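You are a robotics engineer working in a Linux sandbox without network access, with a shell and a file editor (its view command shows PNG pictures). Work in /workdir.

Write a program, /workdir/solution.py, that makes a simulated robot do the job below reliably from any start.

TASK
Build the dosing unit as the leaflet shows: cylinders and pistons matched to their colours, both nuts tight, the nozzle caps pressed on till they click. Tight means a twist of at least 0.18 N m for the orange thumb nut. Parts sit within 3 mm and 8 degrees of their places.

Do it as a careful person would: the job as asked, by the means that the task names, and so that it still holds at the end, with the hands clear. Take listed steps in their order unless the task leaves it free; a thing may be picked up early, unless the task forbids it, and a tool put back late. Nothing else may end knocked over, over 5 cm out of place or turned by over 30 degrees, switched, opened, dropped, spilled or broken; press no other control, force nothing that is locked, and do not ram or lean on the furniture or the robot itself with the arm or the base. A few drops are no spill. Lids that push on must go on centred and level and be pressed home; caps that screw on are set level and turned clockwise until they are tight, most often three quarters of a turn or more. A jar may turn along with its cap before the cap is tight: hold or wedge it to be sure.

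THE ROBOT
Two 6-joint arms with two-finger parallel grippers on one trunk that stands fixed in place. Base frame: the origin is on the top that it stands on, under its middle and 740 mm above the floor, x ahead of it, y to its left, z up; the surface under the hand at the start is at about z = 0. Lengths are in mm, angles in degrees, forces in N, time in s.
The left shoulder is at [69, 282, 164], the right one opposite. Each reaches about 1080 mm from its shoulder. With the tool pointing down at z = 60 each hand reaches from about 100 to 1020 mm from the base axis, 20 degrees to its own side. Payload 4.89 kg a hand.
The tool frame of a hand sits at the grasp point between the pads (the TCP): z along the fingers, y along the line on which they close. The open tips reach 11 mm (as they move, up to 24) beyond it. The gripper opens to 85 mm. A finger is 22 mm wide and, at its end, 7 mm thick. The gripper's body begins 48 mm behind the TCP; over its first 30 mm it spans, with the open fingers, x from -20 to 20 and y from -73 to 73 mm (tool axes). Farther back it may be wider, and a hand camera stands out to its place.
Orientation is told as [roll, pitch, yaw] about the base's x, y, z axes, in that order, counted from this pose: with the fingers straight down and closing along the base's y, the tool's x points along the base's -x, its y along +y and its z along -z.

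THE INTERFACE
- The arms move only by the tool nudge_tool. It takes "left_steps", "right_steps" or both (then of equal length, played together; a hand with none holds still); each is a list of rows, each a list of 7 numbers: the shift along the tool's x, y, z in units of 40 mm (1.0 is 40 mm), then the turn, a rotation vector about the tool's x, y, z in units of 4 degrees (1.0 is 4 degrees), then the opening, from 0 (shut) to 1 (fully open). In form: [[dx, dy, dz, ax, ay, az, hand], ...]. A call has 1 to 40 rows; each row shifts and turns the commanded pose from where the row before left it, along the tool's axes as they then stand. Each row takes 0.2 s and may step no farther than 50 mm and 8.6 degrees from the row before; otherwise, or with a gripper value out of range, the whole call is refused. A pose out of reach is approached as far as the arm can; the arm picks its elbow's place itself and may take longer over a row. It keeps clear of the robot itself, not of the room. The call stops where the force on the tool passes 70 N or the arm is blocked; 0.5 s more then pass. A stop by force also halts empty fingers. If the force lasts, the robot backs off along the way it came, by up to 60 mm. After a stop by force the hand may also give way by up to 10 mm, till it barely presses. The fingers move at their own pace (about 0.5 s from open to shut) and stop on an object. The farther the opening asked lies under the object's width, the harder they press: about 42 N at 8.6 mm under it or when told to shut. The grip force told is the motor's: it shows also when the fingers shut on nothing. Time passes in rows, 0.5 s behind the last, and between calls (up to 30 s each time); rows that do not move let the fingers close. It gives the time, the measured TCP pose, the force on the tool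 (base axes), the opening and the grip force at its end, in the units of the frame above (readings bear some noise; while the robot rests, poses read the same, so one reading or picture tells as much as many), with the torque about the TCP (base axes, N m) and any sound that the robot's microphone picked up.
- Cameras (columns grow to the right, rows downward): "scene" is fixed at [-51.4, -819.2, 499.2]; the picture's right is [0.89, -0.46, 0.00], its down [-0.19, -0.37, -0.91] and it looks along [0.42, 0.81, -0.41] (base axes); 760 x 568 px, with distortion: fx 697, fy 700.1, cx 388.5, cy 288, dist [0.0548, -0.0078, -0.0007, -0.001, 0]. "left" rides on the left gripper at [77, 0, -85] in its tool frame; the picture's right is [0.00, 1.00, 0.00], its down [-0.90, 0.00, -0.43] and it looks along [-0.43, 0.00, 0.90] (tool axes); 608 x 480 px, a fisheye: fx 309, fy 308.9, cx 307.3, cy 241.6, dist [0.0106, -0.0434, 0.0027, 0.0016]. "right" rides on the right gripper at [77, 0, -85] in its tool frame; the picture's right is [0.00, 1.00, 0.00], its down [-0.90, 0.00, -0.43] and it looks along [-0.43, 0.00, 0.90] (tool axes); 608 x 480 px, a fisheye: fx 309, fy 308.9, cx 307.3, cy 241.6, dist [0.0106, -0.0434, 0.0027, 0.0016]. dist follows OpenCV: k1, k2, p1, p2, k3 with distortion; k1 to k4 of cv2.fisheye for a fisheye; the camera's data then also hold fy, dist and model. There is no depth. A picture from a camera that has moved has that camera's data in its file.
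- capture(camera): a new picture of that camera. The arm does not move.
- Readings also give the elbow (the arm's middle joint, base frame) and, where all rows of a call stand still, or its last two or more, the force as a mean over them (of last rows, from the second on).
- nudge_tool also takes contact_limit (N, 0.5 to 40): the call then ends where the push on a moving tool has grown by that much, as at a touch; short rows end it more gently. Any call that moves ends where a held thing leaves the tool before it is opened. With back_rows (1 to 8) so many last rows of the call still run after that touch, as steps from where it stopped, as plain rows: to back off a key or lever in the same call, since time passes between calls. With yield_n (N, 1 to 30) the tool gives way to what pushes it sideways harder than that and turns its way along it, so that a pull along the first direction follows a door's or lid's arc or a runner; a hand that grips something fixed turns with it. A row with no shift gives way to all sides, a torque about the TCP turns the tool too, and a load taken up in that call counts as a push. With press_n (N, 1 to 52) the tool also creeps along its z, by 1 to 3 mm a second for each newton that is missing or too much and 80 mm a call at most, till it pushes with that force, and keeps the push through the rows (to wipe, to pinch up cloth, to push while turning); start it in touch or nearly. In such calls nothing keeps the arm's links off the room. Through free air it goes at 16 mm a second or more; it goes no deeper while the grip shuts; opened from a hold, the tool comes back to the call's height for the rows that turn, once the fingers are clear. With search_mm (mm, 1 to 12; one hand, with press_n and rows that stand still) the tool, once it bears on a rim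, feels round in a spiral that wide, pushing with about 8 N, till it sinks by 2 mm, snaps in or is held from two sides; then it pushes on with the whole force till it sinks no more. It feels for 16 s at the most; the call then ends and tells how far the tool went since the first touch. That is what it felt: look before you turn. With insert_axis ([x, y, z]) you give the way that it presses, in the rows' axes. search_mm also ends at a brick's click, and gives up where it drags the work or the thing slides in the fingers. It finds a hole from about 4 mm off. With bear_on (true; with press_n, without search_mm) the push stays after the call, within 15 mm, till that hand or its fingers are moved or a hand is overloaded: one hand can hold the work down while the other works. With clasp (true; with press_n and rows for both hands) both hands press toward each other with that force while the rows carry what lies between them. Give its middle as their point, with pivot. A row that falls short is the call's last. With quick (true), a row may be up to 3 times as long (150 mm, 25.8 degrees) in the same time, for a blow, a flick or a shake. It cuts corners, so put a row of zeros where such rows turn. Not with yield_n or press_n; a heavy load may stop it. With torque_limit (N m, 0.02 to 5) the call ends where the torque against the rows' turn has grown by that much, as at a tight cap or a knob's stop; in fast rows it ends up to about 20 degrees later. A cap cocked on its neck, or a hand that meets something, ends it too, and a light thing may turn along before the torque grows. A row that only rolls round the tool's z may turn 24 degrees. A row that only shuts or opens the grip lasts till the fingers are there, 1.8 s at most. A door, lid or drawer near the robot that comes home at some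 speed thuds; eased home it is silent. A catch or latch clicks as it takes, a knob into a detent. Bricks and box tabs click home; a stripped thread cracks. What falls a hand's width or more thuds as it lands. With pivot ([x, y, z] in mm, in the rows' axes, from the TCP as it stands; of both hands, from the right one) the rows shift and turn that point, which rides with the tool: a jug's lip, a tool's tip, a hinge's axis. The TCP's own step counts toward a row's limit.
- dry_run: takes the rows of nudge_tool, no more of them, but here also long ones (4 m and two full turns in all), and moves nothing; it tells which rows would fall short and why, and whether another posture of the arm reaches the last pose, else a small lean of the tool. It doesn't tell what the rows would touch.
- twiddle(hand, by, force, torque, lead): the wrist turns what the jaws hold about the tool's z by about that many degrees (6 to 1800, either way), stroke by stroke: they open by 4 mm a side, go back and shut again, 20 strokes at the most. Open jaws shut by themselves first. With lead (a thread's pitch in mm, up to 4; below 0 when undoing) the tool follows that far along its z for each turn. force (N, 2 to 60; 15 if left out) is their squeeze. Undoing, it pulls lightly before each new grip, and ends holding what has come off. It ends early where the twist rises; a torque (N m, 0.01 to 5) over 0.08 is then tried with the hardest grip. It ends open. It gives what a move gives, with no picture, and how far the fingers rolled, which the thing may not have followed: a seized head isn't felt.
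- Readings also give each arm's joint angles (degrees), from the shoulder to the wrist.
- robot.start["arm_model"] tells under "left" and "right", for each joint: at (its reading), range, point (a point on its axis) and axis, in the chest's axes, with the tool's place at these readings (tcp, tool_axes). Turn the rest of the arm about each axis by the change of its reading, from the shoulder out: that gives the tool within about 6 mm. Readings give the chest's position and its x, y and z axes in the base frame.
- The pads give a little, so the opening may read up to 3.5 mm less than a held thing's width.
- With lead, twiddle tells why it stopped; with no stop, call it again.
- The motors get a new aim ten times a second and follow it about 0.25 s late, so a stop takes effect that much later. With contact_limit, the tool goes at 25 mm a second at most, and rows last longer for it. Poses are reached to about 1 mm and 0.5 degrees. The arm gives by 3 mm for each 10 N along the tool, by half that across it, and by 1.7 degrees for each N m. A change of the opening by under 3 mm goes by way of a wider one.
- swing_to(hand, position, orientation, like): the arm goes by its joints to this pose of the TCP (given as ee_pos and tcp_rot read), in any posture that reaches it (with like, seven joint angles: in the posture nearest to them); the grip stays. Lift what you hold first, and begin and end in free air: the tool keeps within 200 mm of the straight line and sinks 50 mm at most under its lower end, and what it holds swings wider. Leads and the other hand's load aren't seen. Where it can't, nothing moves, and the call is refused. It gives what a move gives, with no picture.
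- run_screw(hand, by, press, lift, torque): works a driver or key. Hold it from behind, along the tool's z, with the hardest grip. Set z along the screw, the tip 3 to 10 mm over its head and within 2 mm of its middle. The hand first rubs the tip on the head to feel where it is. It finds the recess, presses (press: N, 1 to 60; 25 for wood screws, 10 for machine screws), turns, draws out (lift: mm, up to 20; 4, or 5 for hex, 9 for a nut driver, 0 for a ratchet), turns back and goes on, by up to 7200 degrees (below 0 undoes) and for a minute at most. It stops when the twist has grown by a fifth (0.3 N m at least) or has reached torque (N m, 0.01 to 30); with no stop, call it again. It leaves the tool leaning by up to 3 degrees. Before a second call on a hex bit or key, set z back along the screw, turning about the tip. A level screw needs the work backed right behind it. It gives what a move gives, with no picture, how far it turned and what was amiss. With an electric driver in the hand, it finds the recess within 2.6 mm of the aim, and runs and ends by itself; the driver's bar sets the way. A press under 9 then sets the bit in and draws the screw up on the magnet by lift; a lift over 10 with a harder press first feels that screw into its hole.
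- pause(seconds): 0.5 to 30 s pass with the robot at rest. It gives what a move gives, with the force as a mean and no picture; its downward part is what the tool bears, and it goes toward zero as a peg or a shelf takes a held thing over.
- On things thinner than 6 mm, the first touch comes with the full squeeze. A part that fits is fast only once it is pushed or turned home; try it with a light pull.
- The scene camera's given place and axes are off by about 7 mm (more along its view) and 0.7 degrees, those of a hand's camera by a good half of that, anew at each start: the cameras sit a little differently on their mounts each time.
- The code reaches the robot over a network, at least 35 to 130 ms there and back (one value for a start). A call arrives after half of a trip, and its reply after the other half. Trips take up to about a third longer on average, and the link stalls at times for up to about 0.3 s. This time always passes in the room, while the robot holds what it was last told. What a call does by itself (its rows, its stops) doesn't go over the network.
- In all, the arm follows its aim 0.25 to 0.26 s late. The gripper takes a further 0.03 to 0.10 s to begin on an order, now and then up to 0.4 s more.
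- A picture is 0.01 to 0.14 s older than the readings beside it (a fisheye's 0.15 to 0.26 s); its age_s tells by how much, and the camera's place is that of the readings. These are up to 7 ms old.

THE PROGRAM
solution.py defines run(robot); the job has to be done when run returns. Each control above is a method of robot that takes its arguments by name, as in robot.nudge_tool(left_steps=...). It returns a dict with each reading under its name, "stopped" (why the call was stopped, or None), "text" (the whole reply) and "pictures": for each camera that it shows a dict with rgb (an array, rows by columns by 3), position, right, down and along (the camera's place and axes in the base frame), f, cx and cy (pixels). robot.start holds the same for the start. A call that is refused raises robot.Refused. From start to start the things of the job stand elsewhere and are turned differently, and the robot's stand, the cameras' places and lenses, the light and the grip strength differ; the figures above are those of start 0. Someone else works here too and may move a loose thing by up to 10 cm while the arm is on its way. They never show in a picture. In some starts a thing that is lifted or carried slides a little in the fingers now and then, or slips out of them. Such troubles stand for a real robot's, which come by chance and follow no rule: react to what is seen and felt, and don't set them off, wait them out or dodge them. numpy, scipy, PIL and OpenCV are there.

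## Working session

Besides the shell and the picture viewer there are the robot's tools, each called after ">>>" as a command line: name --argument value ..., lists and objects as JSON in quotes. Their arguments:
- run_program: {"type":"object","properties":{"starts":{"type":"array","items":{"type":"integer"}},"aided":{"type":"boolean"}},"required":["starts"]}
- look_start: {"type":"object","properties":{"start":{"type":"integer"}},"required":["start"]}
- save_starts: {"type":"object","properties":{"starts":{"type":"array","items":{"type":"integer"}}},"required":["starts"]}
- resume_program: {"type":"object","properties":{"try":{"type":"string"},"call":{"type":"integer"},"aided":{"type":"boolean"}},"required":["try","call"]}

Start 0 reads:
t: 0.0
left_ee_pos: [534.8, 315.7, 341.8]
left_tcp_rot: [0.0, 0.0, 0.0]
left_force: [-0.3, 0.0, 0.0]
left_wrist_torque: [0.01, 0.0, 0.03]
left_finger_gap: 85.3
left_grasp_force: 0.2
left_joint angles: [-3.6, -3.3, 0.0, 94.0, 90.7, 90.0, -3.6]
left_elbow: [33.6, 410.6, 587.0]
right_ee_pos: [583.7, -271.1, 342.8]
right_tcp_rot: [0.0, 0.0, 0.0]
right_force: [-0.9, -0.4, 0.4]
right_wrist_torque: [-0.01, 0.01, 0.0]
right_finger_gap: 85.3
right_grasp_force: 0.1
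right_joint angles: [1.6, 4.8, 0.0, 85.6, 90.4, 90.0, 1.6]
right_elbow: [94.9, -413.5, 589.8]
chest position: [0.0, 0.2, 163.9]
chest axes: [[1.0, 0.0, 0.0], [0.0, 1.0, 0.0], [0.0, 0.0, 1.0]]
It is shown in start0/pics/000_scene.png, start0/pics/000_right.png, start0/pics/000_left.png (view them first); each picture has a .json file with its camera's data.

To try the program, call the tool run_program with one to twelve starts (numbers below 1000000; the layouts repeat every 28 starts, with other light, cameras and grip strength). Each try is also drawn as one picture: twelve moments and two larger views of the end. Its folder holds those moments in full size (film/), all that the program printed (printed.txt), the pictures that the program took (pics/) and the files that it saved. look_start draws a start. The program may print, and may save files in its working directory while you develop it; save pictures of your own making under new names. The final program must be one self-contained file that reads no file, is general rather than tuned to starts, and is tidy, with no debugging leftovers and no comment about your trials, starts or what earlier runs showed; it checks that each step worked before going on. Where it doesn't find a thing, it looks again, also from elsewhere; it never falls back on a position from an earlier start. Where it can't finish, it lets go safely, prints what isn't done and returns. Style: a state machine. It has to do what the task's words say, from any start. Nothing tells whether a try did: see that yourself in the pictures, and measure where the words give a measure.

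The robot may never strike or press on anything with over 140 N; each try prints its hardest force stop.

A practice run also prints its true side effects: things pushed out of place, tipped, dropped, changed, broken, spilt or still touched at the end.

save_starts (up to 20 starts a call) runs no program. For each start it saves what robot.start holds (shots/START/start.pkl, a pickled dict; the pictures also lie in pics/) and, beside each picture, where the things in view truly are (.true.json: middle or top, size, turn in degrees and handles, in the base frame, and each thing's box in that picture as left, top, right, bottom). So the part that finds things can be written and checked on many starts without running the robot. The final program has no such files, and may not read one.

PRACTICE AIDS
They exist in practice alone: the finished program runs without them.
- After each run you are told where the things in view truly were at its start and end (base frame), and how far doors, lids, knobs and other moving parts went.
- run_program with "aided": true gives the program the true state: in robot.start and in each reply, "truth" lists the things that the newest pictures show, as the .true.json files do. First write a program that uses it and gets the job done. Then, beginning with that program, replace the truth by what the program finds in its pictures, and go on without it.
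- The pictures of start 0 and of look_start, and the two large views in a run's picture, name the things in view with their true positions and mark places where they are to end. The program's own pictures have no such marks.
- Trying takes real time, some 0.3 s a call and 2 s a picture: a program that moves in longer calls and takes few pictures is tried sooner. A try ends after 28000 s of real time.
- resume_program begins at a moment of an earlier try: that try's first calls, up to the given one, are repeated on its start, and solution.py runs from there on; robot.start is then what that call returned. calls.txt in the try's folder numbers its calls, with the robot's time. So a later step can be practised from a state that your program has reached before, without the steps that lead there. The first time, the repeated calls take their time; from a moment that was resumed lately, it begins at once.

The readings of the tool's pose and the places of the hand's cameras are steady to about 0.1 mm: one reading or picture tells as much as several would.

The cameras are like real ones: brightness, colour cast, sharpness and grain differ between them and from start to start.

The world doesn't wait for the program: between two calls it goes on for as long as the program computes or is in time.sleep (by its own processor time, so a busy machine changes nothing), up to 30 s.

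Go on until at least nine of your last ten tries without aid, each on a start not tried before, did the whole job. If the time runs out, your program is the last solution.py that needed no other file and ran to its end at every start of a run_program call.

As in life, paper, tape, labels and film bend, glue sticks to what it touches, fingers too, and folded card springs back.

```bash
cd /workdir; ls -laR . | head -50; nproc; free -g; python3 -V; pip list 2>/dev/null
```

```text
.:
total 16
drwxr-xr-x  4 agent agent 4096 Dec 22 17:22 .
drwxr-xr-x 22 root  root  4096 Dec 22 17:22 ..
drwxr-xr-x  2 agent agent 4096 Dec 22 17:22 pics
drwxr-xr-x  3 agent agent 4096 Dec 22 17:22 start0

./pics:
total 8
drwxr-xr-x 2 agent agent 4096 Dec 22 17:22 .
drwxr-xr-x 4 agent agent 4096 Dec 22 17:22 ..

./start0:
total 12
drwxr-xr-x 3 agent agent 4096 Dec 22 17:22 .
drwxr-xr-x 4 agent agent 4096 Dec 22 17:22 ..
drwxr-xr-x 2 agent agent 4096 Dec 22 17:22 pics

./start0/pics:
total 1340
drwxr-xr-x 2 agent agent   4096 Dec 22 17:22 .
drwxr-xr-x 3 agent agent   4096 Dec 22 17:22 ..
-rw-r--r-- 1 agent agent    266 Jan  1  1970 000_left.json
-rw-r--r-- 1 agent agent 388865 Jan  1  1970 000_left.png
-rw-r--r-- 1 agent agent    269 Jan  1  1970 000_right.json
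-rw-r--r-- 1 agent agent 397185 Jan  1  1970 000_right.png
-rw-r--r-- 1 agent agent    275 Jan  1  1970 000_scene.json
-rw-r--r-- 1 agent agent 561869 Jan  1  1970 000_scene.png
2
               total        used        free      shared  buff/cache   available
Mem:               3           0           3           0           0           3
Swap:              0           0           0
Python 3.13.15
```

View /workdir/start0/pics/000_scene.png

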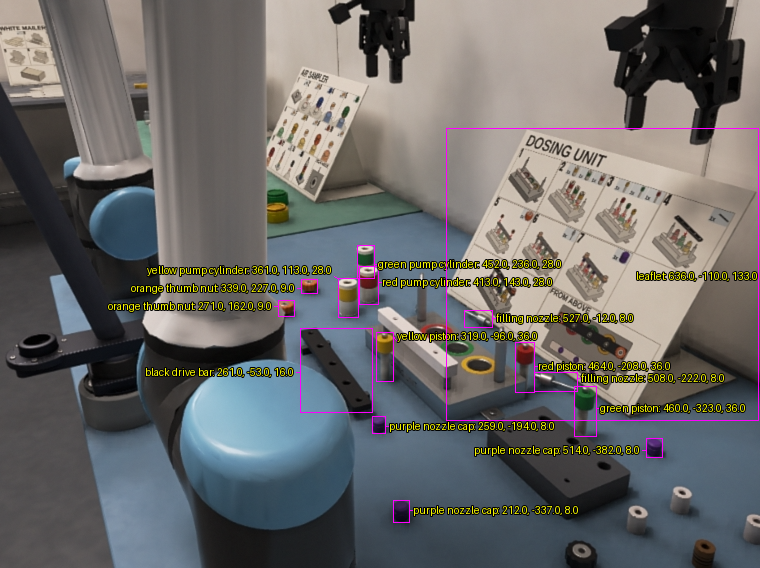

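View /workdir/start0/pics/000_right.png

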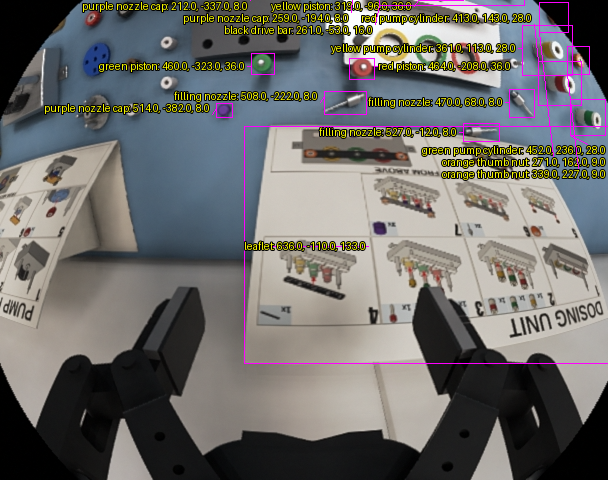

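View /workdir/start0/pics/000_left.png

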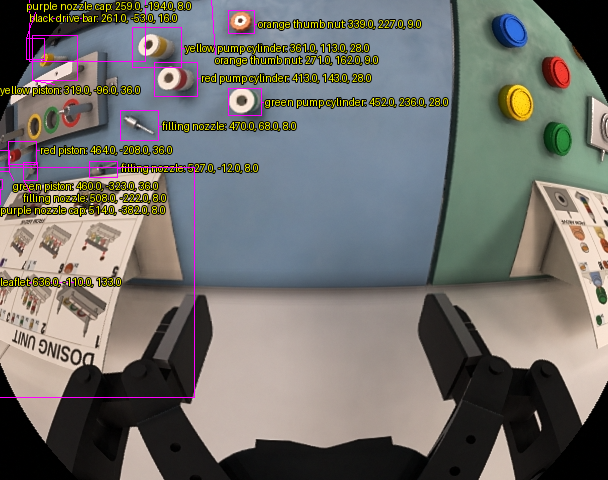

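>>> save_starts --starts '[0,1,2,3,4,5,6,7,8,9,10,11,12,13]'

```text
shots/0: start.pkl, pics/000_scene.true.json, pics/000_right.true.json, pics/000_left.true.json
shots/1: start.pkl, pics/000_scene.true.json, pics/000_right.true.json, pics/000_left.true.json
shots/2: start.pkl, pics/000_scene.true.json, pics/000_right.true.json, pics/000_left.true.json
shots/3: start.pkl, pics/000_scene.true.json, pics/000_right.true.json, pics/000_left.true.json
shots/4: start.pkl, pics/000_scene.true.json, pics/000_right.true.json, pics/000_left.true.json
shots/5: start.pkl, pics/000_scene.true.json, pics/000_right.true.json, pics/000_left.true.json
shots/6: start.pkl, pics/000_scene.true.json, pics/000_right.true.json, pics/000_left.true.json
shots/7: start.pkl, pics/000_scene.true.json, pics/000_right.true.json, pics/000_left.true.json
shots/8: start.pkl, pics/000_scene.true.json, pics/000_right.true.json, pics/000_left.true.json
shots/9: start.pkl, pics/000_scene.true.json, pics/000_right.true.json, pics/000_left.true.json
shots/10: start.pkl, pics/000_scene.true.json, pics/000_right.true.json, pics/000_left.true.json
shots/11: start.pkl, pics/000_scene.true.json, pics/000_right.true.json, pics/000_left.true.json
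shots/12: start.pkl, pics/000_scene.true.json, pics/000_right.true.json, pics/000_left.true.json
shots/13: start.pkl, pics/000_scene.true.json, pics/000_right.true.json, pics/000_left.true.json
```

```bash
cd /workdir; cat start0/pics/*.json; python3 -c "
import numpy, scipy, cv2, PIL
print(numpy.__version__, scipy.__version__, cv2.__version__, PIL.__version__)"; python3 -c "import matplotlib" ; python3 -c "import sklearn"; python3 -c "import torch"; which gcc g++ cc
```

```text
{"position": [458.9, 314.9, 426.2], "right": [-0.001, 1.0, 0.0001], "down": [0.9026, 0.0008, 0.4304], "along": [0.4304, 0.0005, -0.9026], "f": 309.0, "cx": 307.3, "cy": 241.6, "fy": 308.9, "dist": [0.0106, -0.0434, 0.0027, 0.0016], "model": "fisheye", "age_s": 0.22}{"position": [507.3, -270.4, 426.6], "right": [-0.0011, 1.0, 0.0003], "down": [0.9026, 0.0008, 0.4305], "along": [0.4305, 0.0007, -0.9026], "f": 309.0, "cx": 307.3, "cy": 241.6, "fy": 308.9, "dist": [0.0106, -0.0434, 0.0027, 0.0016], "model": "fisheye", "age_s": 0.203}{"position": [-51.4, -819.2, 499.2], "right": [0.8864, -0.4629, 0.0], "down": [-0.1911, -0.3659, -0.9108], "along": [0.4216, 0.8074, -0.4128], "f": 697.0, "cx": 388.5, "cy": 288.0, "fy": 700.1, "dist": [0.0548, -0.0078, -0.0007, -0.001, 0], "model": "radial", "age_s": 0.031}2.3.5 1.16.1 4.12.0 12.3.0Traceback (most recent call last):
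  File "<string>", line 1, in <module>
    import matplotlib
ModuleNotFoundError: No module named 'matplotlib'
Traceback (most recent call last):
  File "<string>", line 1, in <module>
    import sklearn
ModuleNotFoundError: No module named 'sklearn'
Traceback (most recent call last):
  File "<string>", line 1, in <module>
    import torch
ModuleNotFoundError: No module named 'torch'
which: no gcc in (/usr/local/sbin:/usr/local/bin:/usr/sbin:/usr/bin:/sbin:/bin)
which: no g++ in (/usr/local/sbin:/usr/local/bin:/usr/sbin:/usr/bin:/sbin:/bin)
which: no cc in (/usr/local/sbin:/usr/local/bin:/usr/sbin:/usr/bin:/sbin:/bin)
```

>>> save_starts --starts '[14,15,16,17,18,19,20,21,22,23,24,25,26,27]'

```text
shots/14: start.pkl, pics/000_scene.true.json, pics/000_right.true.json, pics/000_left.true.json
shots/15: start.pkl, pics/000_scene.true.json, pics/000_right.true.json, pics/000_left.true.json
shots/16: start.pkl, pics/000_scene.true.json, pics/000_right.true.json, pics/000_left.true.json
shots/17: start.pkl, pics/000_scene.true.json, pics/000_right.true.json, pics/000_left.true.json
shots/18: start.pkl, pics/000_scene.true.json, pics/000_right.true.json, pics/000_left.true.json
shots/19: start.pkl, pics/000_scene.true.json, pics/000_right.true.json, pics/000_left.true.json
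shots/20: start.pkl, pics/000_scene.true.json, pics/000_right.true.json, pics/000_left.true.json
shots/21: start.pkl, pics/000_scene.true.json, pics/000_right.true.json, pics/000_left.true.json
shots/22: start.pkl, pics/000_scene.true.json, pics/000_right.true.json, pics/000_left.true.json
shots/23: start.pkl, pics/000_scene.true.json, pics/000_right.true.json, pics/000_left.true.json
shots/24: start.pkl, pics/000_scene.true.json, pics/000_right.true.json, pics/000_left.true.json
shots/25: start.pkl, pics/000_scene.true.json, pics/000_right.true.json, pics/000_left.true.json
shots/26: start.pkl, pics/000_scene.true.json, pics/000_right.true.json, pics/000_left.true.json
shots/27: start.pkl, pics/000_scene.true.json, pics/000_right.true.json, pics/000_left.true.json
```

```bash
cd /workdir; ls shots/0 shots/0/pics; cat shots/0/pics/000_scene.true.json; echo; python3 -c "
import pickle
d=pickle.load(open('shots/0/start.pkl','rb'))
for k,v in d.items():
    if k=='pictures':
        for c,p in v.items(): print(c,{a:(b if a!='rgb' else b.shape) for a,b in p.items()})
    else: print(k,repr(v))
"
```

```text
shots/0:
pics
start.pkl

shots/0/pics:
000_left.json
000_left.png
000_left.true.json
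000_right.json
000_right.png
000_right.true.json
000_scene.json
000_scene.png
000_scene.true.json
{"time_s": 0.0, "things": [{"name": "red pump cylinder", "centre": [413.0, 143.0, 28.0], "size": [30.0, 30.0, 56.0], "yaw": 10.0, "tilt": 0, "foot_top_z": [0.0, 56.0], "box": [359, 266, 378, 304]}, {"name": "red piston", "centre": [464.0, -208.0, 36.0], "size": [22.0, 22.0, 71.0], "yaw": -49.0, "tilt": 0, "foot_top_z": [0.0, 71.0], "box": [515, 342, 534, 392]}, {"name": "filling nozzle", "centre": [470.0, 68.0, 8.0], "size": [16.0, 16.0, 59.0], "yaw": -32.0, "tilt": 90, "foot_top_z": [0.0, 16.0]}, {"name": "green pump cylinder", "centre": [452.0, 236.0, 28.0], "size": [30.0, 30.0, 56.0], "yaw": -98.0, "tilt": 0, "foot_top_z": [0.0, 56.0], "box": [357, 245, 374, 278]}, {"name": "green piston", "centre": [460.0, -323.0, 36.0], "size": [22.0, 22.0, 71.0], "yaw": -48.0, "tilt": 0, "foot_top_z": [0.0, 71.0], "box": [574, 386, 596, 436]}, {"name": "filling nozzle", "centre": [508.0, -222.0, 8.0], "size": [16.0, 16.0, 59.0], "yaw": -155.0, "tilt": 90, "foot_top_z": [0.0, 16.0], "box": [534, 372, 577, 391]}, {"name": "yellow pump cylinder", "centre": [361.0, 113.0, 28.0], "size": [30.0, 30.0, 56.0], "yaw": 168.0, "tilt": 0, "foot_top_z": [0.0, 56.0], "box": [338, 278, 358, 317]}, {"name": "yellow piston", "centre": [319.0, -96.0, 36.0], "size": [22.0, 22.0, 71.0], "yaw": -144.0, "tilt": 0, "foot_top_z": [0.0, 71.0], "box": [376, 332, 393, 381]}, {"name": "filling nozzle", "centre": [527.0, -12.0, 8.0], "size": [16.0, 16.0, 59.0], "yaw": 11.0, "tilt": 90, "foot_top_z": [-2.0, 17.0], "box": [464, 310, 492, 327]}, {"name": "black drive bar", "centre": [261.0, -53.0, 16.0], "size": [224.0, 26.0, 8.0], "yaw": -94.0, "tilt": 0, "foot_top_z": [12.0, 20.0], "box": [300, 328, 372, 412]}, {"name":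 "purple nozzle cap", "centre": [212.0, -337.0, 8.0], "size": [16.0, 16.0, 16.0], "yaw": -159.0, "tilt": 0, "foot_top_z": [0.0, 16.0], "box": [393, 500, 409, 522]}, {"name": "purple nozzle cap", "centre": [514.0, -382.0, 8.0], "size": [16.0, 16.0, 16.0], "yaw": -43.0, "tilt": 0, "foot_top_z": [0.0, 16.0], "box": [646, 438, 662, 457]}, {"name": "purple nozzle cap", "centre": [259.0, -194.0, 8.0], "size": [16.0, 16.0, 16.0], "yaw": -135.0, "tilt": 0, "foot_top_z": [0.0, 16.0], "box": [372, 416, 385, 433]}, {"name": "orange thumb nut", "centre": [271.0, 162.0, 9.0], "size": [28.0, 28.0, 18.0], "yaw": 87.0, "tilt": 0, "foot_top_z": [0.0, 18.0], "box": [278, 300, 294, 316]}, {"name": "orange thumb nut", "centre": [339.0, 227.0, 9.0], "size": [28.0, 28.0, 18.0], "yaw": -152.0, "tilt": 0, "foot_top_z": [0.0, 18.0], "box": [301, 279, 317, 293]}, {"name": "leaflet", "centre": [636.0, -110.0, 133.0], "size": [420.0, 193.0, 265.0], "yaw": -90.0, "tilt": 0, "foot_top_z": [0.0, 265.0], "box": [446, 128, 758, 420]}]}
stopped None
text 't: 0.0\nleft_ee_pos: [534.8, 315.7, 341.8]\nleft_tcp_rot: [0.0, 0.0, 0.0]\nleft_force: [-0.3, 0.0, 0.0]\nleft_wrist_torque: [0.01, 0.0, 0.03]\nleft_finger_gap: 85.3\nleft_grasp_force: 0.2\nleft_joint angles: [-3.6, -3.3, 0.0, 94.0, 90.7, 90.0, -3.6]\nleft_elbow: [33.6, 410.6, 587.0]\nright_ee_pos: [583.7, -271.1, 342.8]\nright_tcp_rot: [0.0, 0.0, 0.0]\nright_force: [-0.9, -0.4, 0.4]\nright_wrist_torque: [-0.01, 0.01, 0.0]\nright_finger_gap: 85.3\nright_grasp_force: 0.1\nright_joint angles: [1.6, 4.8, 0.0, 85.6, 90.4, 90.0, 1.6]\nright_elbow: [94.9, -413.5, 589.8]\nchest position: [0.0, 0.2, 163.9]\nchest axes: [[1.0, 0.0, 0.0], [0.0, 1.0, 0.0], [0.0, 0.0, 1.0]]'
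t 0.0
left_ee_pos [534.8, 315.7, 341.8]
left_tcp_rot [0.0, 0.0, 0.0]
left_force [-0.3, 0.0, 0.0]
left_wrist_torque [0.01, 0.0, 0.03]
left_finger_gap 85.3
left_grasp_force 0.2
left_joint angles [-3.6, -3.3, 0.0, 94.0, 90.7, 90.0, -3.6]
left_elbow [33.6, 410.6, 587.0]
right_ee_pos [583.7, -271.1, 342.8]
right_tcp_rot [0.0, 0.0, 0.0]
right_force [-0.9, -0.4, 0.4]
right_wrist_torque [-0.01, 0.01, 0.0]
right_finger_gap 85.3
right_grasp_force 0.1
right_joint angles [1.6, 4.8, 0.0, 85.6, 90.4, 90.0, 1.6]
right_elbow [94.9, -413.5, 589.8]
chest position [0.0, 0.2, 163.9]
chest axes [[1.0, 0.0, 0.0], [0.0, 1.0, 0.0], [0.0, 0.0, 1.0]]
scene {'position': array([ -51.4, -819.2,  499.2]), 'right': array([ 0.8864, -0.4629,  0.    ]), 'down': array([-0.1911, -0.3659, -0.9108]), 'along': array([ 0.4216,  0.8074, -0.4128]), 'f': 697.0, 'cx': 388.5, 'cy': 288.0, 'fy': 700.1, 'dist': array([ 0.0548, -0.0078, -0.0007, -0.001 ,  0.    ]), 'model': 'radial', 'age_s': 0.031, 'rgb': (568, 760, 3)}
right {'position': array([ 507.3, -270.4,  426.6]), 'right': array([-1.1e-03,  1.0e+00,  3.0e-04]), 'down': array([9.026e-01, 8.000e-04, 4.305e-01]), 'along': array([ 4.305e-01,  7.000e-04, -9.026e-01]), 'f': 309.0, 'cx': 307.3, 'cy': 241.6, 'fy': 308.9, 'dist': array([ 0.0106, -0.0434,  0.0027,  0.0016]), 'model': 'fisheye', 'age_s': 0.203, 'rgb': (480, 608, 3)}
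left {'position': array([458.9, 314.9, 426.2]), 'right': array([-1.e-03,  1.e+00,  1.e-04]), 'down': array([9.026e-01, 8.000e-04, 4.304e-01]), 'along': array([ 4.304e-01,  5.000e-04, -9.026e-01]), 'f': 309.0, 'cx': 307.3, 'cy': 241.6, 'fy': 308.9, 'dist': array([ 0.0106, -0.0434,  0.0027,  0.0016]), 'model': 'fisheye', 'age_s': 0.22, 'rgb': (480, 608, 3)}
arm_model {'left': {'at': [-3.6, -3.3, 0.0, 93.97, 90.67, 90.0, -3.6], 'range': [[-170.0, 170.0], [-95.0, 112.0], [0.0, 0.0], [2.0, 164.0], [-66.0, 273.0], [-170.0, 170.0], [-175.0, 175.0]], 'point': [[60.0, 420.0, 0.0], [68.7, 282.3, 0.0], [68.7, 282.3, 0.0], [36.0, 411.5, 424.3], [427.2, 436.1, 419.8], [435.2, 309.3, 419.8], [535.0, 315.6, 319.8]], 'axis': [[0.0, 0.0, -1.0], [-0.0628, 0.998, 0.0], [0.0, 0.0, 0.0], [-0.0628, 0.998, 0.0], [0.0628, -0.998, 0.0], [0.998, 0.0628, 0.0], [0.0, 0.0001, 1.0]], 'slides': [False, False, False, False, False, False, False], 'tcp': [535.0, 315.6, 177.7], 'tool_axes': [[-1.0, 0.0, 0.0], [0.0, 1.0, -0.0001], [0.0, -0.0001, -1.0]]}, 'right': {'at': [1.63, 4.83, 0.0, 85.57, 90.4, 90.0, 1.63], 'range': [[-170.0, 170.0], [-95.0, 112.0], [0.0, 0.0], [2.0, 164.0], [-66.0, 273.0], [-170.0, 170.0], [-175.0, 175.0]], 'point': [[60.0, -420.0, 0.0], [56.1, -282.1, 0.0], [56.1, -282.1, 0.0], [95.6, -412.0, 423.5], [487.4, -400.9, 420.8], [483.8, -273.9, 420.8], [583.8, -271.1, 320.8]], 'axis': [[0.0, 0.0, 1.0], [-0.0284, 0.9996, 0.0], [0.0, 0.0, 0.0], [-0.0284, 0.9996, 0.0], [0.0284, -0.9996, 0.0], [-0.9996, -0.0284, 0.0], [0.0, 0.0, -1.0]], 'slides': [False, False, False, False, False, False, False], 'tcp': [583.8, -271.1, 178.7], 'tool_axes': [[-1.0, 0.0, 0.0], [0.0, 1.0, 0.0], [0.0, 0.0, -1.0]]}}
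```

```bash
cd /workdir; mkdir -p v; cat > util.py <<'E'
import numpy as np, cv2, json, pickle, glob, os
from PIL import Image
def load(p): return np.array(Image.open(p).convert('RGB'))
def save(p,a): Image.fromarray(np.clip(a,0,255).astype(np.uint8)).save(p)
def up(a,k): return cv2.resize(a,None,fx=k,fy=k,interpolation=cv2.INTER_CUBIC)
def mosaic(ims,cols):
    h=max(i.shape[0] for i in ims); w=max(i.shape[1] for i in ims)
    rows=(len(ims)+cols-1)//cols
    o=np.zeros((rows*h,cols*w,3),np.uint8)
    for k,i in enumerate(ims):
        if i.ndim==2: i=np.dstack([i]*3)
        o[k//cols*h:k//cols*h+i.shape[0],k%cols*w:k%cols*w+i.shape[1]]=np.clip(i,0,255)
    return o
def label(a,t,p=(3,14),c=(255,255,0),s=0.5):
    a=np.ascontiguousarray(a); cv2.putText(a,str(t),p,0,s,(0,0,0),3); cv2.putText(a,str(t),p,0,s,c,1); return a
E
python3 -c "
from util import *
a=load('shots/0/pics/000_scene.png')
save('v/a.png',up(a[120:480,270:760],3))
save('v/b.png',mosaic([label(load(f'shots/{i}/pics/000_scene.png'),i) for i in range(1,7)],2))
"
```

```text
(no output)
```

View /workdir/v/a.png

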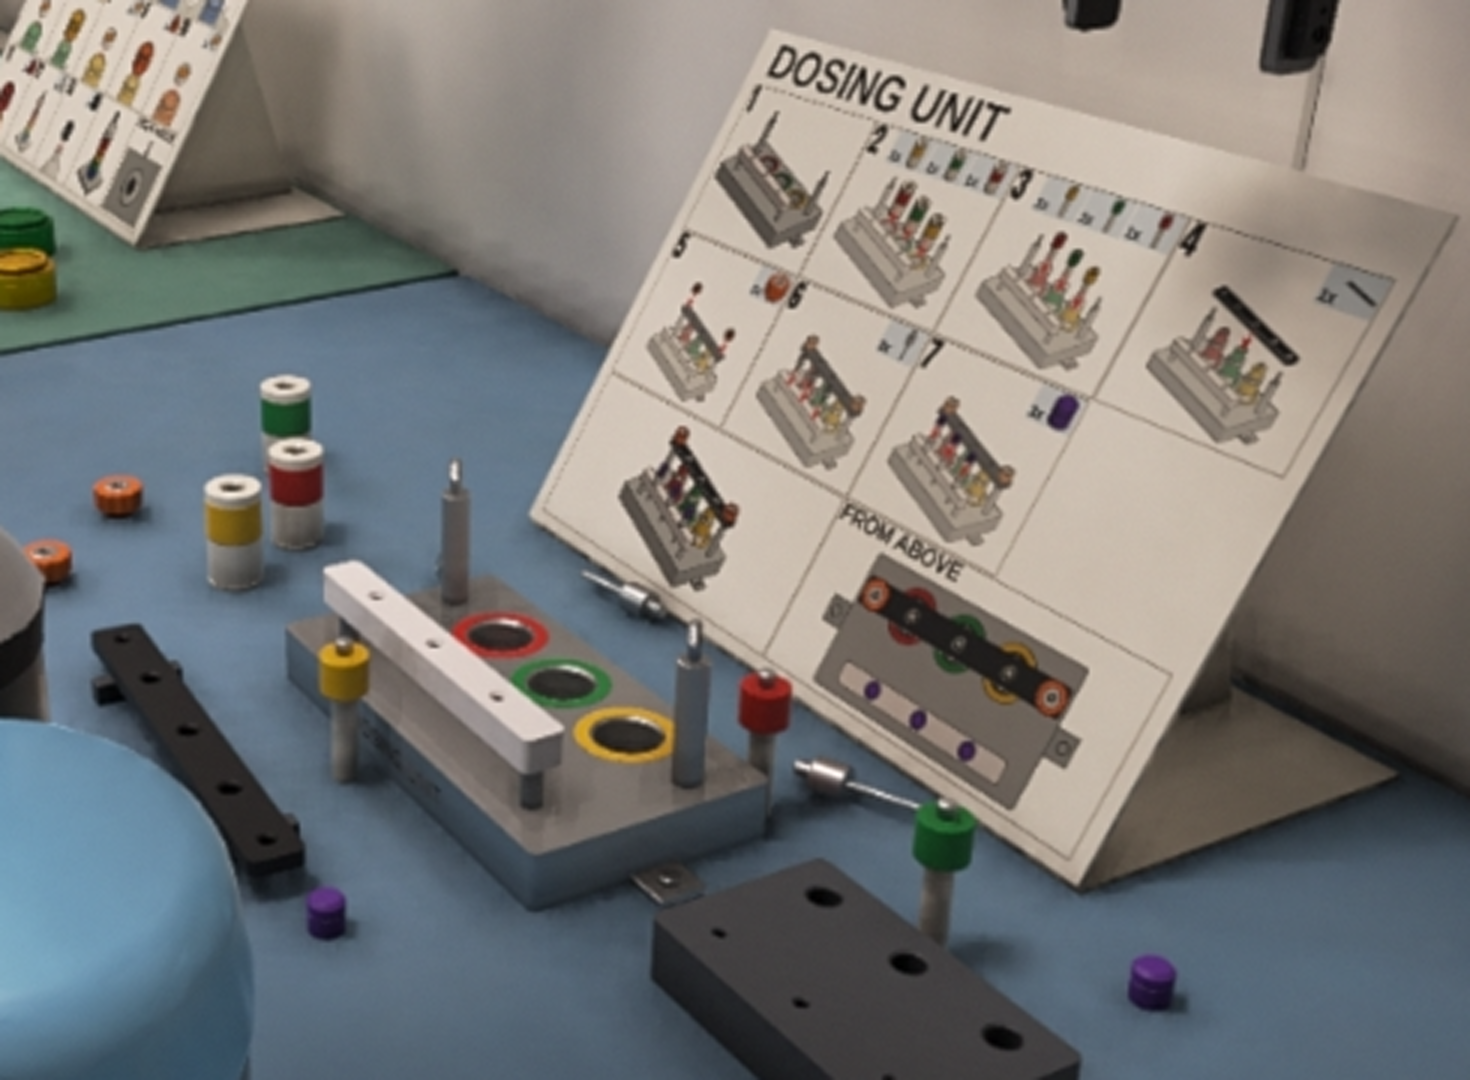

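View /workdir/v/b.png

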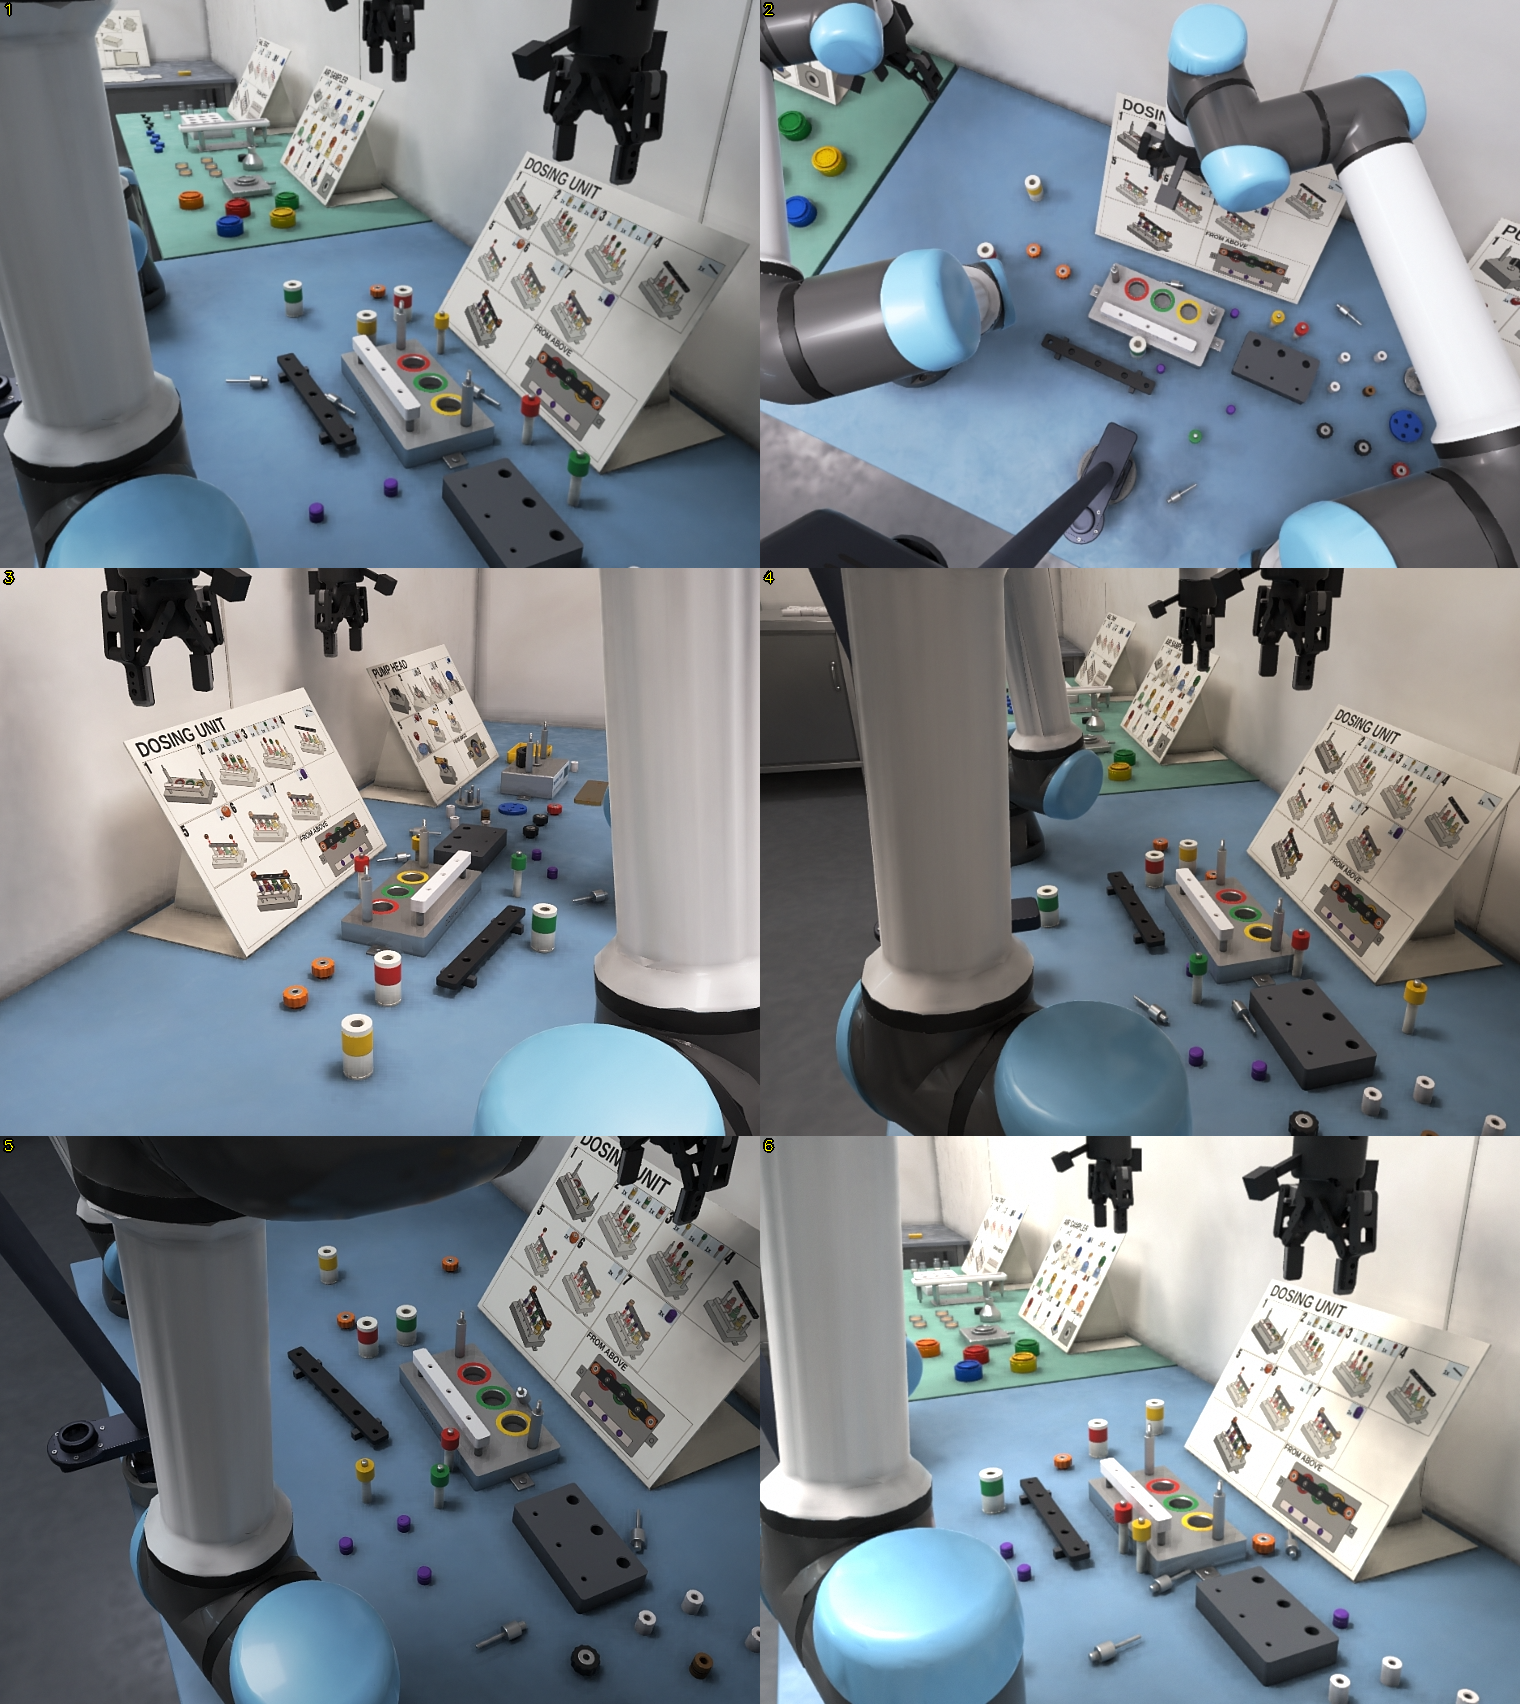

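```bash
cd /workdir; python3 -c "
from util import *
for i in range(28):
    T={}
    for c in ['scene','left','right']:
        for t in json.load(open(f'shots/{i}/pics/000_{c}.true.json'))['things']:
            T[(t['name'],tuple(t['centre']))]=t
    d=pickle.load(open(f'shots/{i}/start.pkl','rb'))
    print(i,d['left_ee_pos'],d['right_ee_pos'],d['left_tcp_rot'],d['pictures']['scene']['position'],len(T))
    s=''
    for k,t in sorted(T.items()):
        n=''.join(w[0] for w in k[0].split())
        s+=f\"{n}({k[1][0]:.0f},{k[1][1]:.0f},{k[1][2]:.0f}\"+(f\";{t['yaw']:.0f},{t['tilt']}\" if n in('fn','bdb','l') or t['tilt'] else '')+') '
    print('   ',s)
"
```

```text
0 [534.8, 315.7, 341.8] [583.7, -271.1, 342.8] [0.0, 0.0, 0.0] [ -51.4 -819.2  499.2] 16
    bdb(261,-53,16;-94,0) fn(470,68,8;-32,90) fn(508,-222,8;-155,90) fn(527,-12,8;11,90) gp(460,-323,36) gpc(452,236,28) l(636,-110,133;-90,0) otn(271,162,9) otn(339,227,9) pnc(212,-337,8) pnc(259,-194,8) pnc(514,-382,8) rp(464,-208,36) rpc(413,143,28) yp(319,-96,36) ypc(361,113,28) 
1 [496.2, 261.8, 383.4] [522.2, -205.1, 356.4] [0.0, 0.0, 0.0] [  76.  -742.8  541.6] 16
    bdb(275,-13,16;-86,0) fn(205,69,8;67,90) fn(305,-34,8;-157,90) fn(492,-88,8;-163,90) gp(484,-295,36) gpc(324,251,28) l(636,-60,133;-90,0) otn(478,259,9) otn(598,192,9) pnc(132,-193,8) pnc(218,-208,8) pnc(306,-204,8) rp(496,-188,36) rpc(484,164,28) yp(494,44,36) ypc(398,105,28) 
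2 [401.3, 532.5, 300.9] [386.6, 38.0, 372.8] [0.0, 0.0, 0.0] [ -35.1  -85.9 1144.6] 16
    bdb(167,100,16;-90,0) fn(25,-130,8;-126,90) fn(368,46,8;14,90) fn(453,-293,8;160,90) gp(115,-113,36) gpc(222,44,28) l(514,20,133;-86,0) otn(303,241,9) otn(319,314,9) pnc(192,-155,8) pnc(208,-9,8) pnc(365,-94,8) rp(371,-215,36) rpc(269,383,28) yp(373,-168,36) ypc(434,370,28) 
3 [549.5, 114.1, 348.0] [650.8, -444.3, 323.2] [0.0, 0.0, 0.0] [ 34.2 714.5 481. ] 16
    bdb(271,-83,16;-96,0) fn(179,-290,8;-43,90) fn(501,-451,8;98,90) fn(502,-316,8;-46,90) gp(281,-269,36) gpc(208,-130,28) otn(430,112,9) otn(433,44,9) pnc(250,-359,8) pnc(291,-423,8) pnc(490,-405,8) rp(488,-173,36) rpc(339,61,28) r(467,-510,11) yp(444,-283,36) ypc(313,187,28) 
4 [478.3, 573.2, 299.1] [388.1, 13.5, 371.6] [0.0, 0.0, 0.0] [ -12.2 -735.7  509. ] 16
    bdb(230,126,16;-88,0) fn(153,-190,8;158,90) fn(187,-107,8;25,90) fn(291,-153,8;-179,90) gp(250,-101,36) gpc(102,135,28) l(580,77,133;-91,0) otn(340,346,9) otn(386,192,9) pnc(213,-200,8) pnc(264,-44,8) pnc(270,-238,8) rp(395,-84,36) rpc(289,213,28) yp(466,-218,36) ypc(358,243,28) 
5 [481.8, 287.7, 331.7] [544.5, -134.7, 327.8] [0.0, 0.0, 0.0] [   5.4 -689.7  705.2] 16
    bdb(240,51,16;-78,0) fn(266,-360,8;92,90) fn(461,-85,27;-62,25) fn(477,-307,8;-38,90) gp(286,-175,36) gpc(385,132,28) l(621,-49,133;-89,0) otn(316,205,9) otn(532,276,9) pnc(161,-189,8) pnc(225,-263,8) pnc(234,-188,8) rp(324,-128,36) rpc(322,130,28) yp(210,-132,36) ypc(336,334,28) 
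6 [509.8, 384.7, 333.2] [538.6, -157.2, 331.2] [0.0, 0.0, 0.0] [  23.5 -814.4  479.4] 16
    bdb(267,0,16;-90,0) fn(247,-268,8;-81,90) fn(348,-187,8;-75,90) fn(521,-174,8;150,90) gp(139,-243,36) gpc(208,76,28) l(636,-60,133;-90,0) otn(337,165,9) otn(485,-168,9) pnc(195,-47,8) pnc(201,-103,8) pnc(479,-323,8) rp(327,-99,36) rpc(404,187,28) yp(330,-146,36) ypc(527,235,28) 
7 [589.3, 299.6, 347.2] [545.6, -129.9, 306.2] [0.0, 0.0, 0.0] [ -50.7   65.4 1035.9] 16
    bdb(217,-26,16;-92,0) fn(226,-211,8;-83,90) fn(306,-146,8;82,90) fn(454,-117,8;10,90) gp(150,-293,36) gpc(273,173,28) l(586,-10,133;-90,0) otn(415,213,9) otn(428,115,9) pnc(129,40,8) pnc(244,-308,8) pnc(430,-296,8) rp(321,-360,36) rpc(614,238,28) yp(155,-119,36) ypc(359,190,28) 
8 [535.7, 356.9, 328.7] [540.9, -149.3, 323.7] [0.0, 0.0, 0.0] [ -41.6  -29.1 1126.9] 16
    bdb(143,86,16;-89,0) fn(201,-156,8;0,90) fn(402,-23,8;76,90) fn(414,-272,8;157,90) gp(371,-28,36) gpc(53,115,28) l(536,40,133;-90,0) otn(260,273,9) otn(386,38,9) pnc(228,-84,8) pnc(392,-210,8) pnc(412,94,8) rp(401,-136,36) rpc(298,192,28) yp(84,31,36) ypc(222,37,28) 
9 [480.1, 424.6, 337.0] [558.9, -49.4, 357.8] [0.0, 0.0, 0.0] [-533.3 1935.7  870.3] 16
    bdb(187,29,16;-105,0) fn(192,-277,8;-67,90) fn(284,-364,8;-131,90) fn(439,56,8;161,90) gp(437,-207,36) gpc(368,169,28) l(586,-60,133;-90,0) otn(313,244,9) otn(417,281,9) pnc(128,-315,8) pnc(139,-132,8) pnc(442,-305,8) rp(275,-69,36) rpc(491,298,28) yp(141,-194,36) ypc(549,199,28) 
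10 [596.6, 289.0, 353.9] [535.8, -167.0, 290.4] [0.0, 0.0, 0.0] [  62.7 -842.1  519.2] 16
    bdb(270,11,16;-91,0) fn(230,-129,8;-91,90) fn(306,-213,8;0,90) fn(327,-35,8;-164,90) gp(494,-286,36) gpc(206,79,28) l(636,-60,133;-90,0) otn(503,-31,9) otn(582,215,9) pnc(162,-205,8) pnc(473,93,8) pnc(513,-108,8) rp(500,-179,36) rpc(385,116,28) yp(252,-312,36) ypc(369,222,28) 
11 [536.7, 164.0, 313.1] [513.4, -226.6, 339.0] [0.0, 0.0, 0.0] [-9.850e+01 -7.000e-01  8.325e+02] 16
    bdb(166,-54,16;-95,0) fn(225,-229,8;-12,90) fn(349,-241,8;-55,90) fn(386,-28,8;-137,90) gp(98,-285,36) gpc(278,96,28) l(528,-115,133;-91,0) otn(337,53,9) otn(394,30,9) pnc(70,-94,8) pnc(194,-301,8) pnc(397,-120,8) rp(395,-191,36) rpc(196,99,28) yp(225,-179,36) ypc(269,266,28) 
12 [511.5, 230.6, 308.0] [510.4, -232.8, 368.7] [0.0, 0.0, 0.0] [  77.4 -835.9  419.6] 16
    bdb(271,-66,16;-87,0) fn(120,-267,8;-87,90) fn(283,-369,8;34,90) fn(470,-280,8;36,90) gp(154,-354,36) gpc(318,122,28) l(615,-106,133;-89,0) otn(361,184,9) otn(425,265,9) pnc(136,-93,8) pnc(194,-119,8) pnc(324,-303,8) rp(327,-139,36) rpc(261,108,28) yp(164,-216,36) ypc(606,174,28) 
13 [461.8, 318.5, 364.0] [549.3, -115.1, 346.9] [0.0, 0.0, 0.0] [  65.6 -914.8  514.9] 16
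    bdb(254,5,16;-108,0) fn(160,-243,8;139,90) fn(179,-168,8;177,90) fn(448,-397,8;168,90) gp(74,-277,10;23,84) gpc(114,33,28) l(586,-110,133;-90,0) otn(200,199,9) otn(439,-105,9) pnc(140,-77,8) pnc(173,20,8) pnc(441,-196,8) rp(235,-297,36) rpc(549,200,28) yp(430,-254,36) ypc(358,259,28) 
14 [487.0, 527.0, 317.1] [387.6, -23.9, 382.4] [0.0, 0.0, 0.0] [  70.8 -750.7  404. ] 16
    bdb(268,171,16;-83,0) fn(200,-113,8;170,90) fn(242,-36,8;-4,90) fn(497,-200,8;-148,90) gp(314,-165,36) gpc(472,265,28) l(636,40,133;-90,0) otn(194,54,9) otn(489,57,9) pnc(147,-280,8) pnc(306,-37,8) pnc(442,222,8) rp(154,-78,36) rpc(458,328,28) yp(300,-251,36) ypc(332,196,28) 
15 [473.1, 301.6, 374.5] [549.9, -111.1, 285.8] [0.0, 0.0, 0.0] [ 71.3 746.3 559.8] 16
    bdb(205,112,16;-88,0) fn(136,4,8;166,90) fn(178,-183,8;-68,90) fn(224,-73,8;163,90) gp(252,-261,36) gpc(450,17,28) l(586,-10,133;-90,0) otn(273,-86,9) otn(449,275,9) pnc(215,-391,8) pnc(444,-30,8) pnc(454,-115,8) rp(70,-49,36) rpc(273,183,28) yp(375,141,36) ypc(446,206,28) 
16 [562.2, 415.9, 355.3] [534.6, -170.3, 330.1] [0.0, 0.0, 0.0] [ 129.1 -898.   336. ] 16
    bdb(256,42,16;-104,0) fn(214,-128,8;-71,90) fn(506,-103,8;57,90) fn(566,-334,8;130,90) gp(284,-358,36) gpc(617,253,28) l(636,-60,133;-90,0) otn(330,150,9) otn(420,230,9) pnc(251,-178,8) pnc(272,-109,8) pnc(474,-202,8) rp(214,-375,36) rpc(440,118,28) yp(141,20,36) ypc(494,260,28) 
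17 [536.5, 164.4, 297.0] [508.5, -237.2, 370.3] [0.0, 0.0, 0.0] [ -41.5  -17.1 1099.5] 16
    bdb(215,-46,16;-87,0) fn(124,-155,8;-112,90) fn(167,-272,8;165,90) fn(219,-351,8;10,90) gp(219,-202,36) gpc(610,179,28) l(579,-98,133;-90,0) otn(399,66,9) otn(445,-63,9) pnc(445,-158,8) pnc(447,-286,8) pnc(466,-359,8) rp(420,-214,36) rpc(103,5,28) yp(504,-428,36) ypc(280,80,28) 
18 [652.1, 316.1, 301.1] [539.5, -154.4, 365.0] [0.0, 0.0, 0.0] [ -73.5 -792.9  518.2] 16
    bdb(218,-19,16;-91,0) fn(154,-152,8;143,90) fn(475,-244,8;-75,90) fn(489,-198,8;-75,90) gp(295,-326,36) gpc(451,254,28) l(636,-60,133;-90,0) otn(277,105,9) otn(500,-34,9) pnc(248,-232,8) pnc(262,-288,8) pnc(504,-114,8) rp(297,-75,36) rpc(332,170,28) yp(463,106,36) ypc(412,118,28) 
19 [522.1, 205.6, 391.3] [488.7, -275.7, 309.9] [0.0, 0.0, 0.0] [   4.  -949.3  506.7] 16
    bdb(172,-92,16;-88,0) fn(220,-396,8;39,90) fn(244,-236,8;-1,90) fn(439,-359,8;48,90) gp(76,-271,36) gpc(517,136,28) l(586,-160,133;-90,0) otn(386,39,9) otn(436,1,9) pnc(232,-146,8) pnc(454,-277,8) pnc(509,-431,8) rp(234,-302,36) rpc(458,217,28) yp(443,-225,36) ypc(450,-99,28) 
20 [537.5, 358.9, 360.4] [554.6, -82.8, 360.3] [0.0, 0.0, 0.0] [  11.6  168.  1075.6] 16
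    bdb(264,111,16;-86,0) fn(238,-224,8;37,90) fn(341,-272,8;-148,90) fn(479,-212,8;11,90) gp(306,-126,36) gpc(180,65,28) l(616,30,133;-89,0) otn(300,277,9) otn(512,307,9) pnc(219,-287,8) pnc(257,-131,8) pnc(314,-58,8) rp(330,36,36) rpc(205,130,28) yp(199,-90,36) ypc(407,238,28) 
21 [532.9, 175.2, 334.3] [572.9, -241.5, 346.4] [0.0, 0.0, 0.0] [ 99.6 654.7 520.2] 16
    bdb(284,-99,16;-91,0) fn(285,-308,8;8,90) fn(491,-386,8;162,90) fn(516,-120,8;156,90) gp(310,-383,36) gpc(300,171,28) l(636,-160,133;-90,0) otn(176,-104,9) otn(404,25,9) pnc(210,-183,8) pnc(225,-108,8) pnc(243,-228,8) rp(317,-245,36) rpc(293,65,28) yp(497,-128,36) ypc(494,142,28) 
22 [525.8, 196.0, 374.7] [522.8, -203.7, 391.9] [0.0, 0.0, 0.0] [ 51.8 751.6 477. ] 16
    bdb(271,-50,16;-74,0) fn(162,-41,8;-30,90) fn(544,-367,8;-28,90) fn(576,-376,8;-71,90) gp(502,-197,36) gpc(456,128,28) l(634,-99,133;-90,0) otn(232,152,9) otn(525,228,9) pnc(198,-203,8) pnc(250,-239,8) pnc(307,-392,8) rp(470,-122,36) rpc(373,59,28) yp(482,-276,36) ypc(478,50,28) 
23 [553.2, 303.8, 365.2] [587.8, -184.4, 340.2] [0.0, 0.0, 0.0] [ 104.1 -874.   440.7] 16
    bdb(292,-13,16;-88,0) fn(303,-278,8;0,90) fn(415,-151,8;-38,90) fn(531,-348,8;70,90) gp(563,-285,36) gpc(500,-52,28) l(636,-10,133;-90,0) otn(227,177,9) otn(498,287,9) pnc(122,26,8) pnc(276,-181,8) pnc(474,-155,8) rp(217,-133,36) rpc(363,251,28) yp(231,-375,36) ypc(417,234,28) 
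24 [507.8, 238.7, 332.4] [545.9, -128.5, 353.1] [0.0, 0.0, 0.0] [ 116.8 -748.5  490.7] 16
    bdb(267,0,16;-90,0) fn(188,-84,8;128,90) fn(375,133,8;76,90) fn(492,-173,8;-83,90) gp(212,-16,36) gpc(473,314,28) l(636,-60,133;-90,0) otn(169,99,9) otn(213,153,9) pnc(112,-211,8) pnc(306,-126,8) pnc(493,-236,8) rp(285,-173,36) rpc(501,-55,28) yp(252,-268,36) ypc(420,190,28) 
25 [611.7, 273.4, 353.6] [514.8, -222.9, 313.5] [0.0, 0.0, 0.0] [ -11.  -723.3  427.3] 16
    bdb(236,61,16;-105,0) fn(293,-85,8;107,90) fn(322,23,8;12,90) fn(370,-84,8;-79,90) gp(485,-95,36) gpc(430,213,28) otn(438,334,9) otn(503,373,9) pnc(319,-269,8) pnc(325,-233,8) pnc(406,269,8) rp(481,-226,36) rpc(480,117,28) r(467,-310,11) yp(243,-154,36) ypc(476,-30,28) 
26 [601.6, 303.7, 297.6] [543.5, -138.8, 304.0] [0.0, 0.0, 0.0] [ -30.3 -813.2  572.7] 16
    bdb(255,18,16;-89,0) fn(288,-322,8;-64,90) fn(318,-138,8;-160,90) fn(374,-232,8;20,90) gp(486,-139,36) gpc(336,112,28) l(620,3,133;-93,0) otn(301,227,9) otn(462,137,9) pnc(174,-19,8) pnc(301,-219,8) pnc(315,182,8) rp(358,-236,36) rpc(386,201,28) yp(242,-250,36) ypc(166,178,28) 
27 [540.9, 149.3, 298.1] [580.6, -379.3, 285.6] [0.0, 0.0, 0.1] [  27.    89.6 1047.7] 16
    bdb(212,-50,16;-90,0) fn(94,-251,8;-110,90) fn(201,-432,8;-137,90) fn(447,-405,8;16,90) gp(265,-188,36) gpc(272,-44,28) l(568,-144,133;-92,0) otn(230,137,9) otn(381,46,9) pnc(117,32,8) pnc(159,-68,8) pnc(193,-322,8) rp(236,-313,36) rpc(285,116,28) yp(133,-141,36) ypc(97,-21,28) 
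```

>>> look_start --start 2

```text
t: 0.0
left_ee_pos: [401.3, 532.5, 300.9]
left_tcp_rot: [0.0, 0.0, 0.0]
left_force: [0.1, -1.2, -0.7]
left_wrist_torque: [-0.04, 0.03, 0.02]
left_finger_gap: 85.0
left_grasp_force: 0.0
left_joint angles: [-40.1, -21.8, 0.0, 114.2, 92.3, 90.0, -40.2]
left_elbow: [-55.9, 313.2, 561.4]
right_ee_pos: [386.6, 38.0, 372.8]
right_tcp_rot: [0.0, 0.0, 0.0]
right_force: [-0.1, 0.0, -0.4]
right_wrist_torque: [0.01, -0.04, 0.01]
right_finger_gap: 85.0
right_grasp_force: 0.1
right_joint angles: [40.7, 7.5, 0.0, 78.2, 85.7, 90.0, 40.7]
right_elbow: [98.3, -379.5, 587.8]
chest position: [0.1, 0.1, 164.2]
chest axes: [[1.0, 0.0, 0.0], [0.0, 1.0, 0.0], [0.0, 0.0, 1.0]]
pictures: runs/003_start2/pics/000_scene.png, runs/003_start2/pics/000_right.png, runs/003_start2/pics/000_left.png
```

View /workdir/runs/003_start2/pics/000_scene.png

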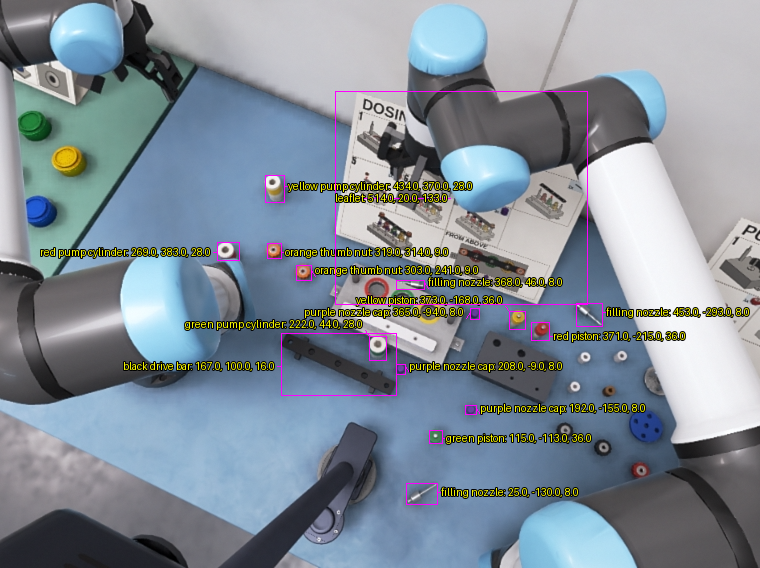

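```bash
cd /workdir; python3 -c "
from util import *
save('v/a.png',mosaic([label(load(f'shots/{i}/pics/000_scene.png'),i) for i in [7,8,9,13,17,27]],2))
save('v/b.png',mosaic([label(load(f'shots/{i}/pics/000_right.png'),i) for i in [2,4,5,8,9,13,14,22,25]],3))
"
```

```text
(no output)
```

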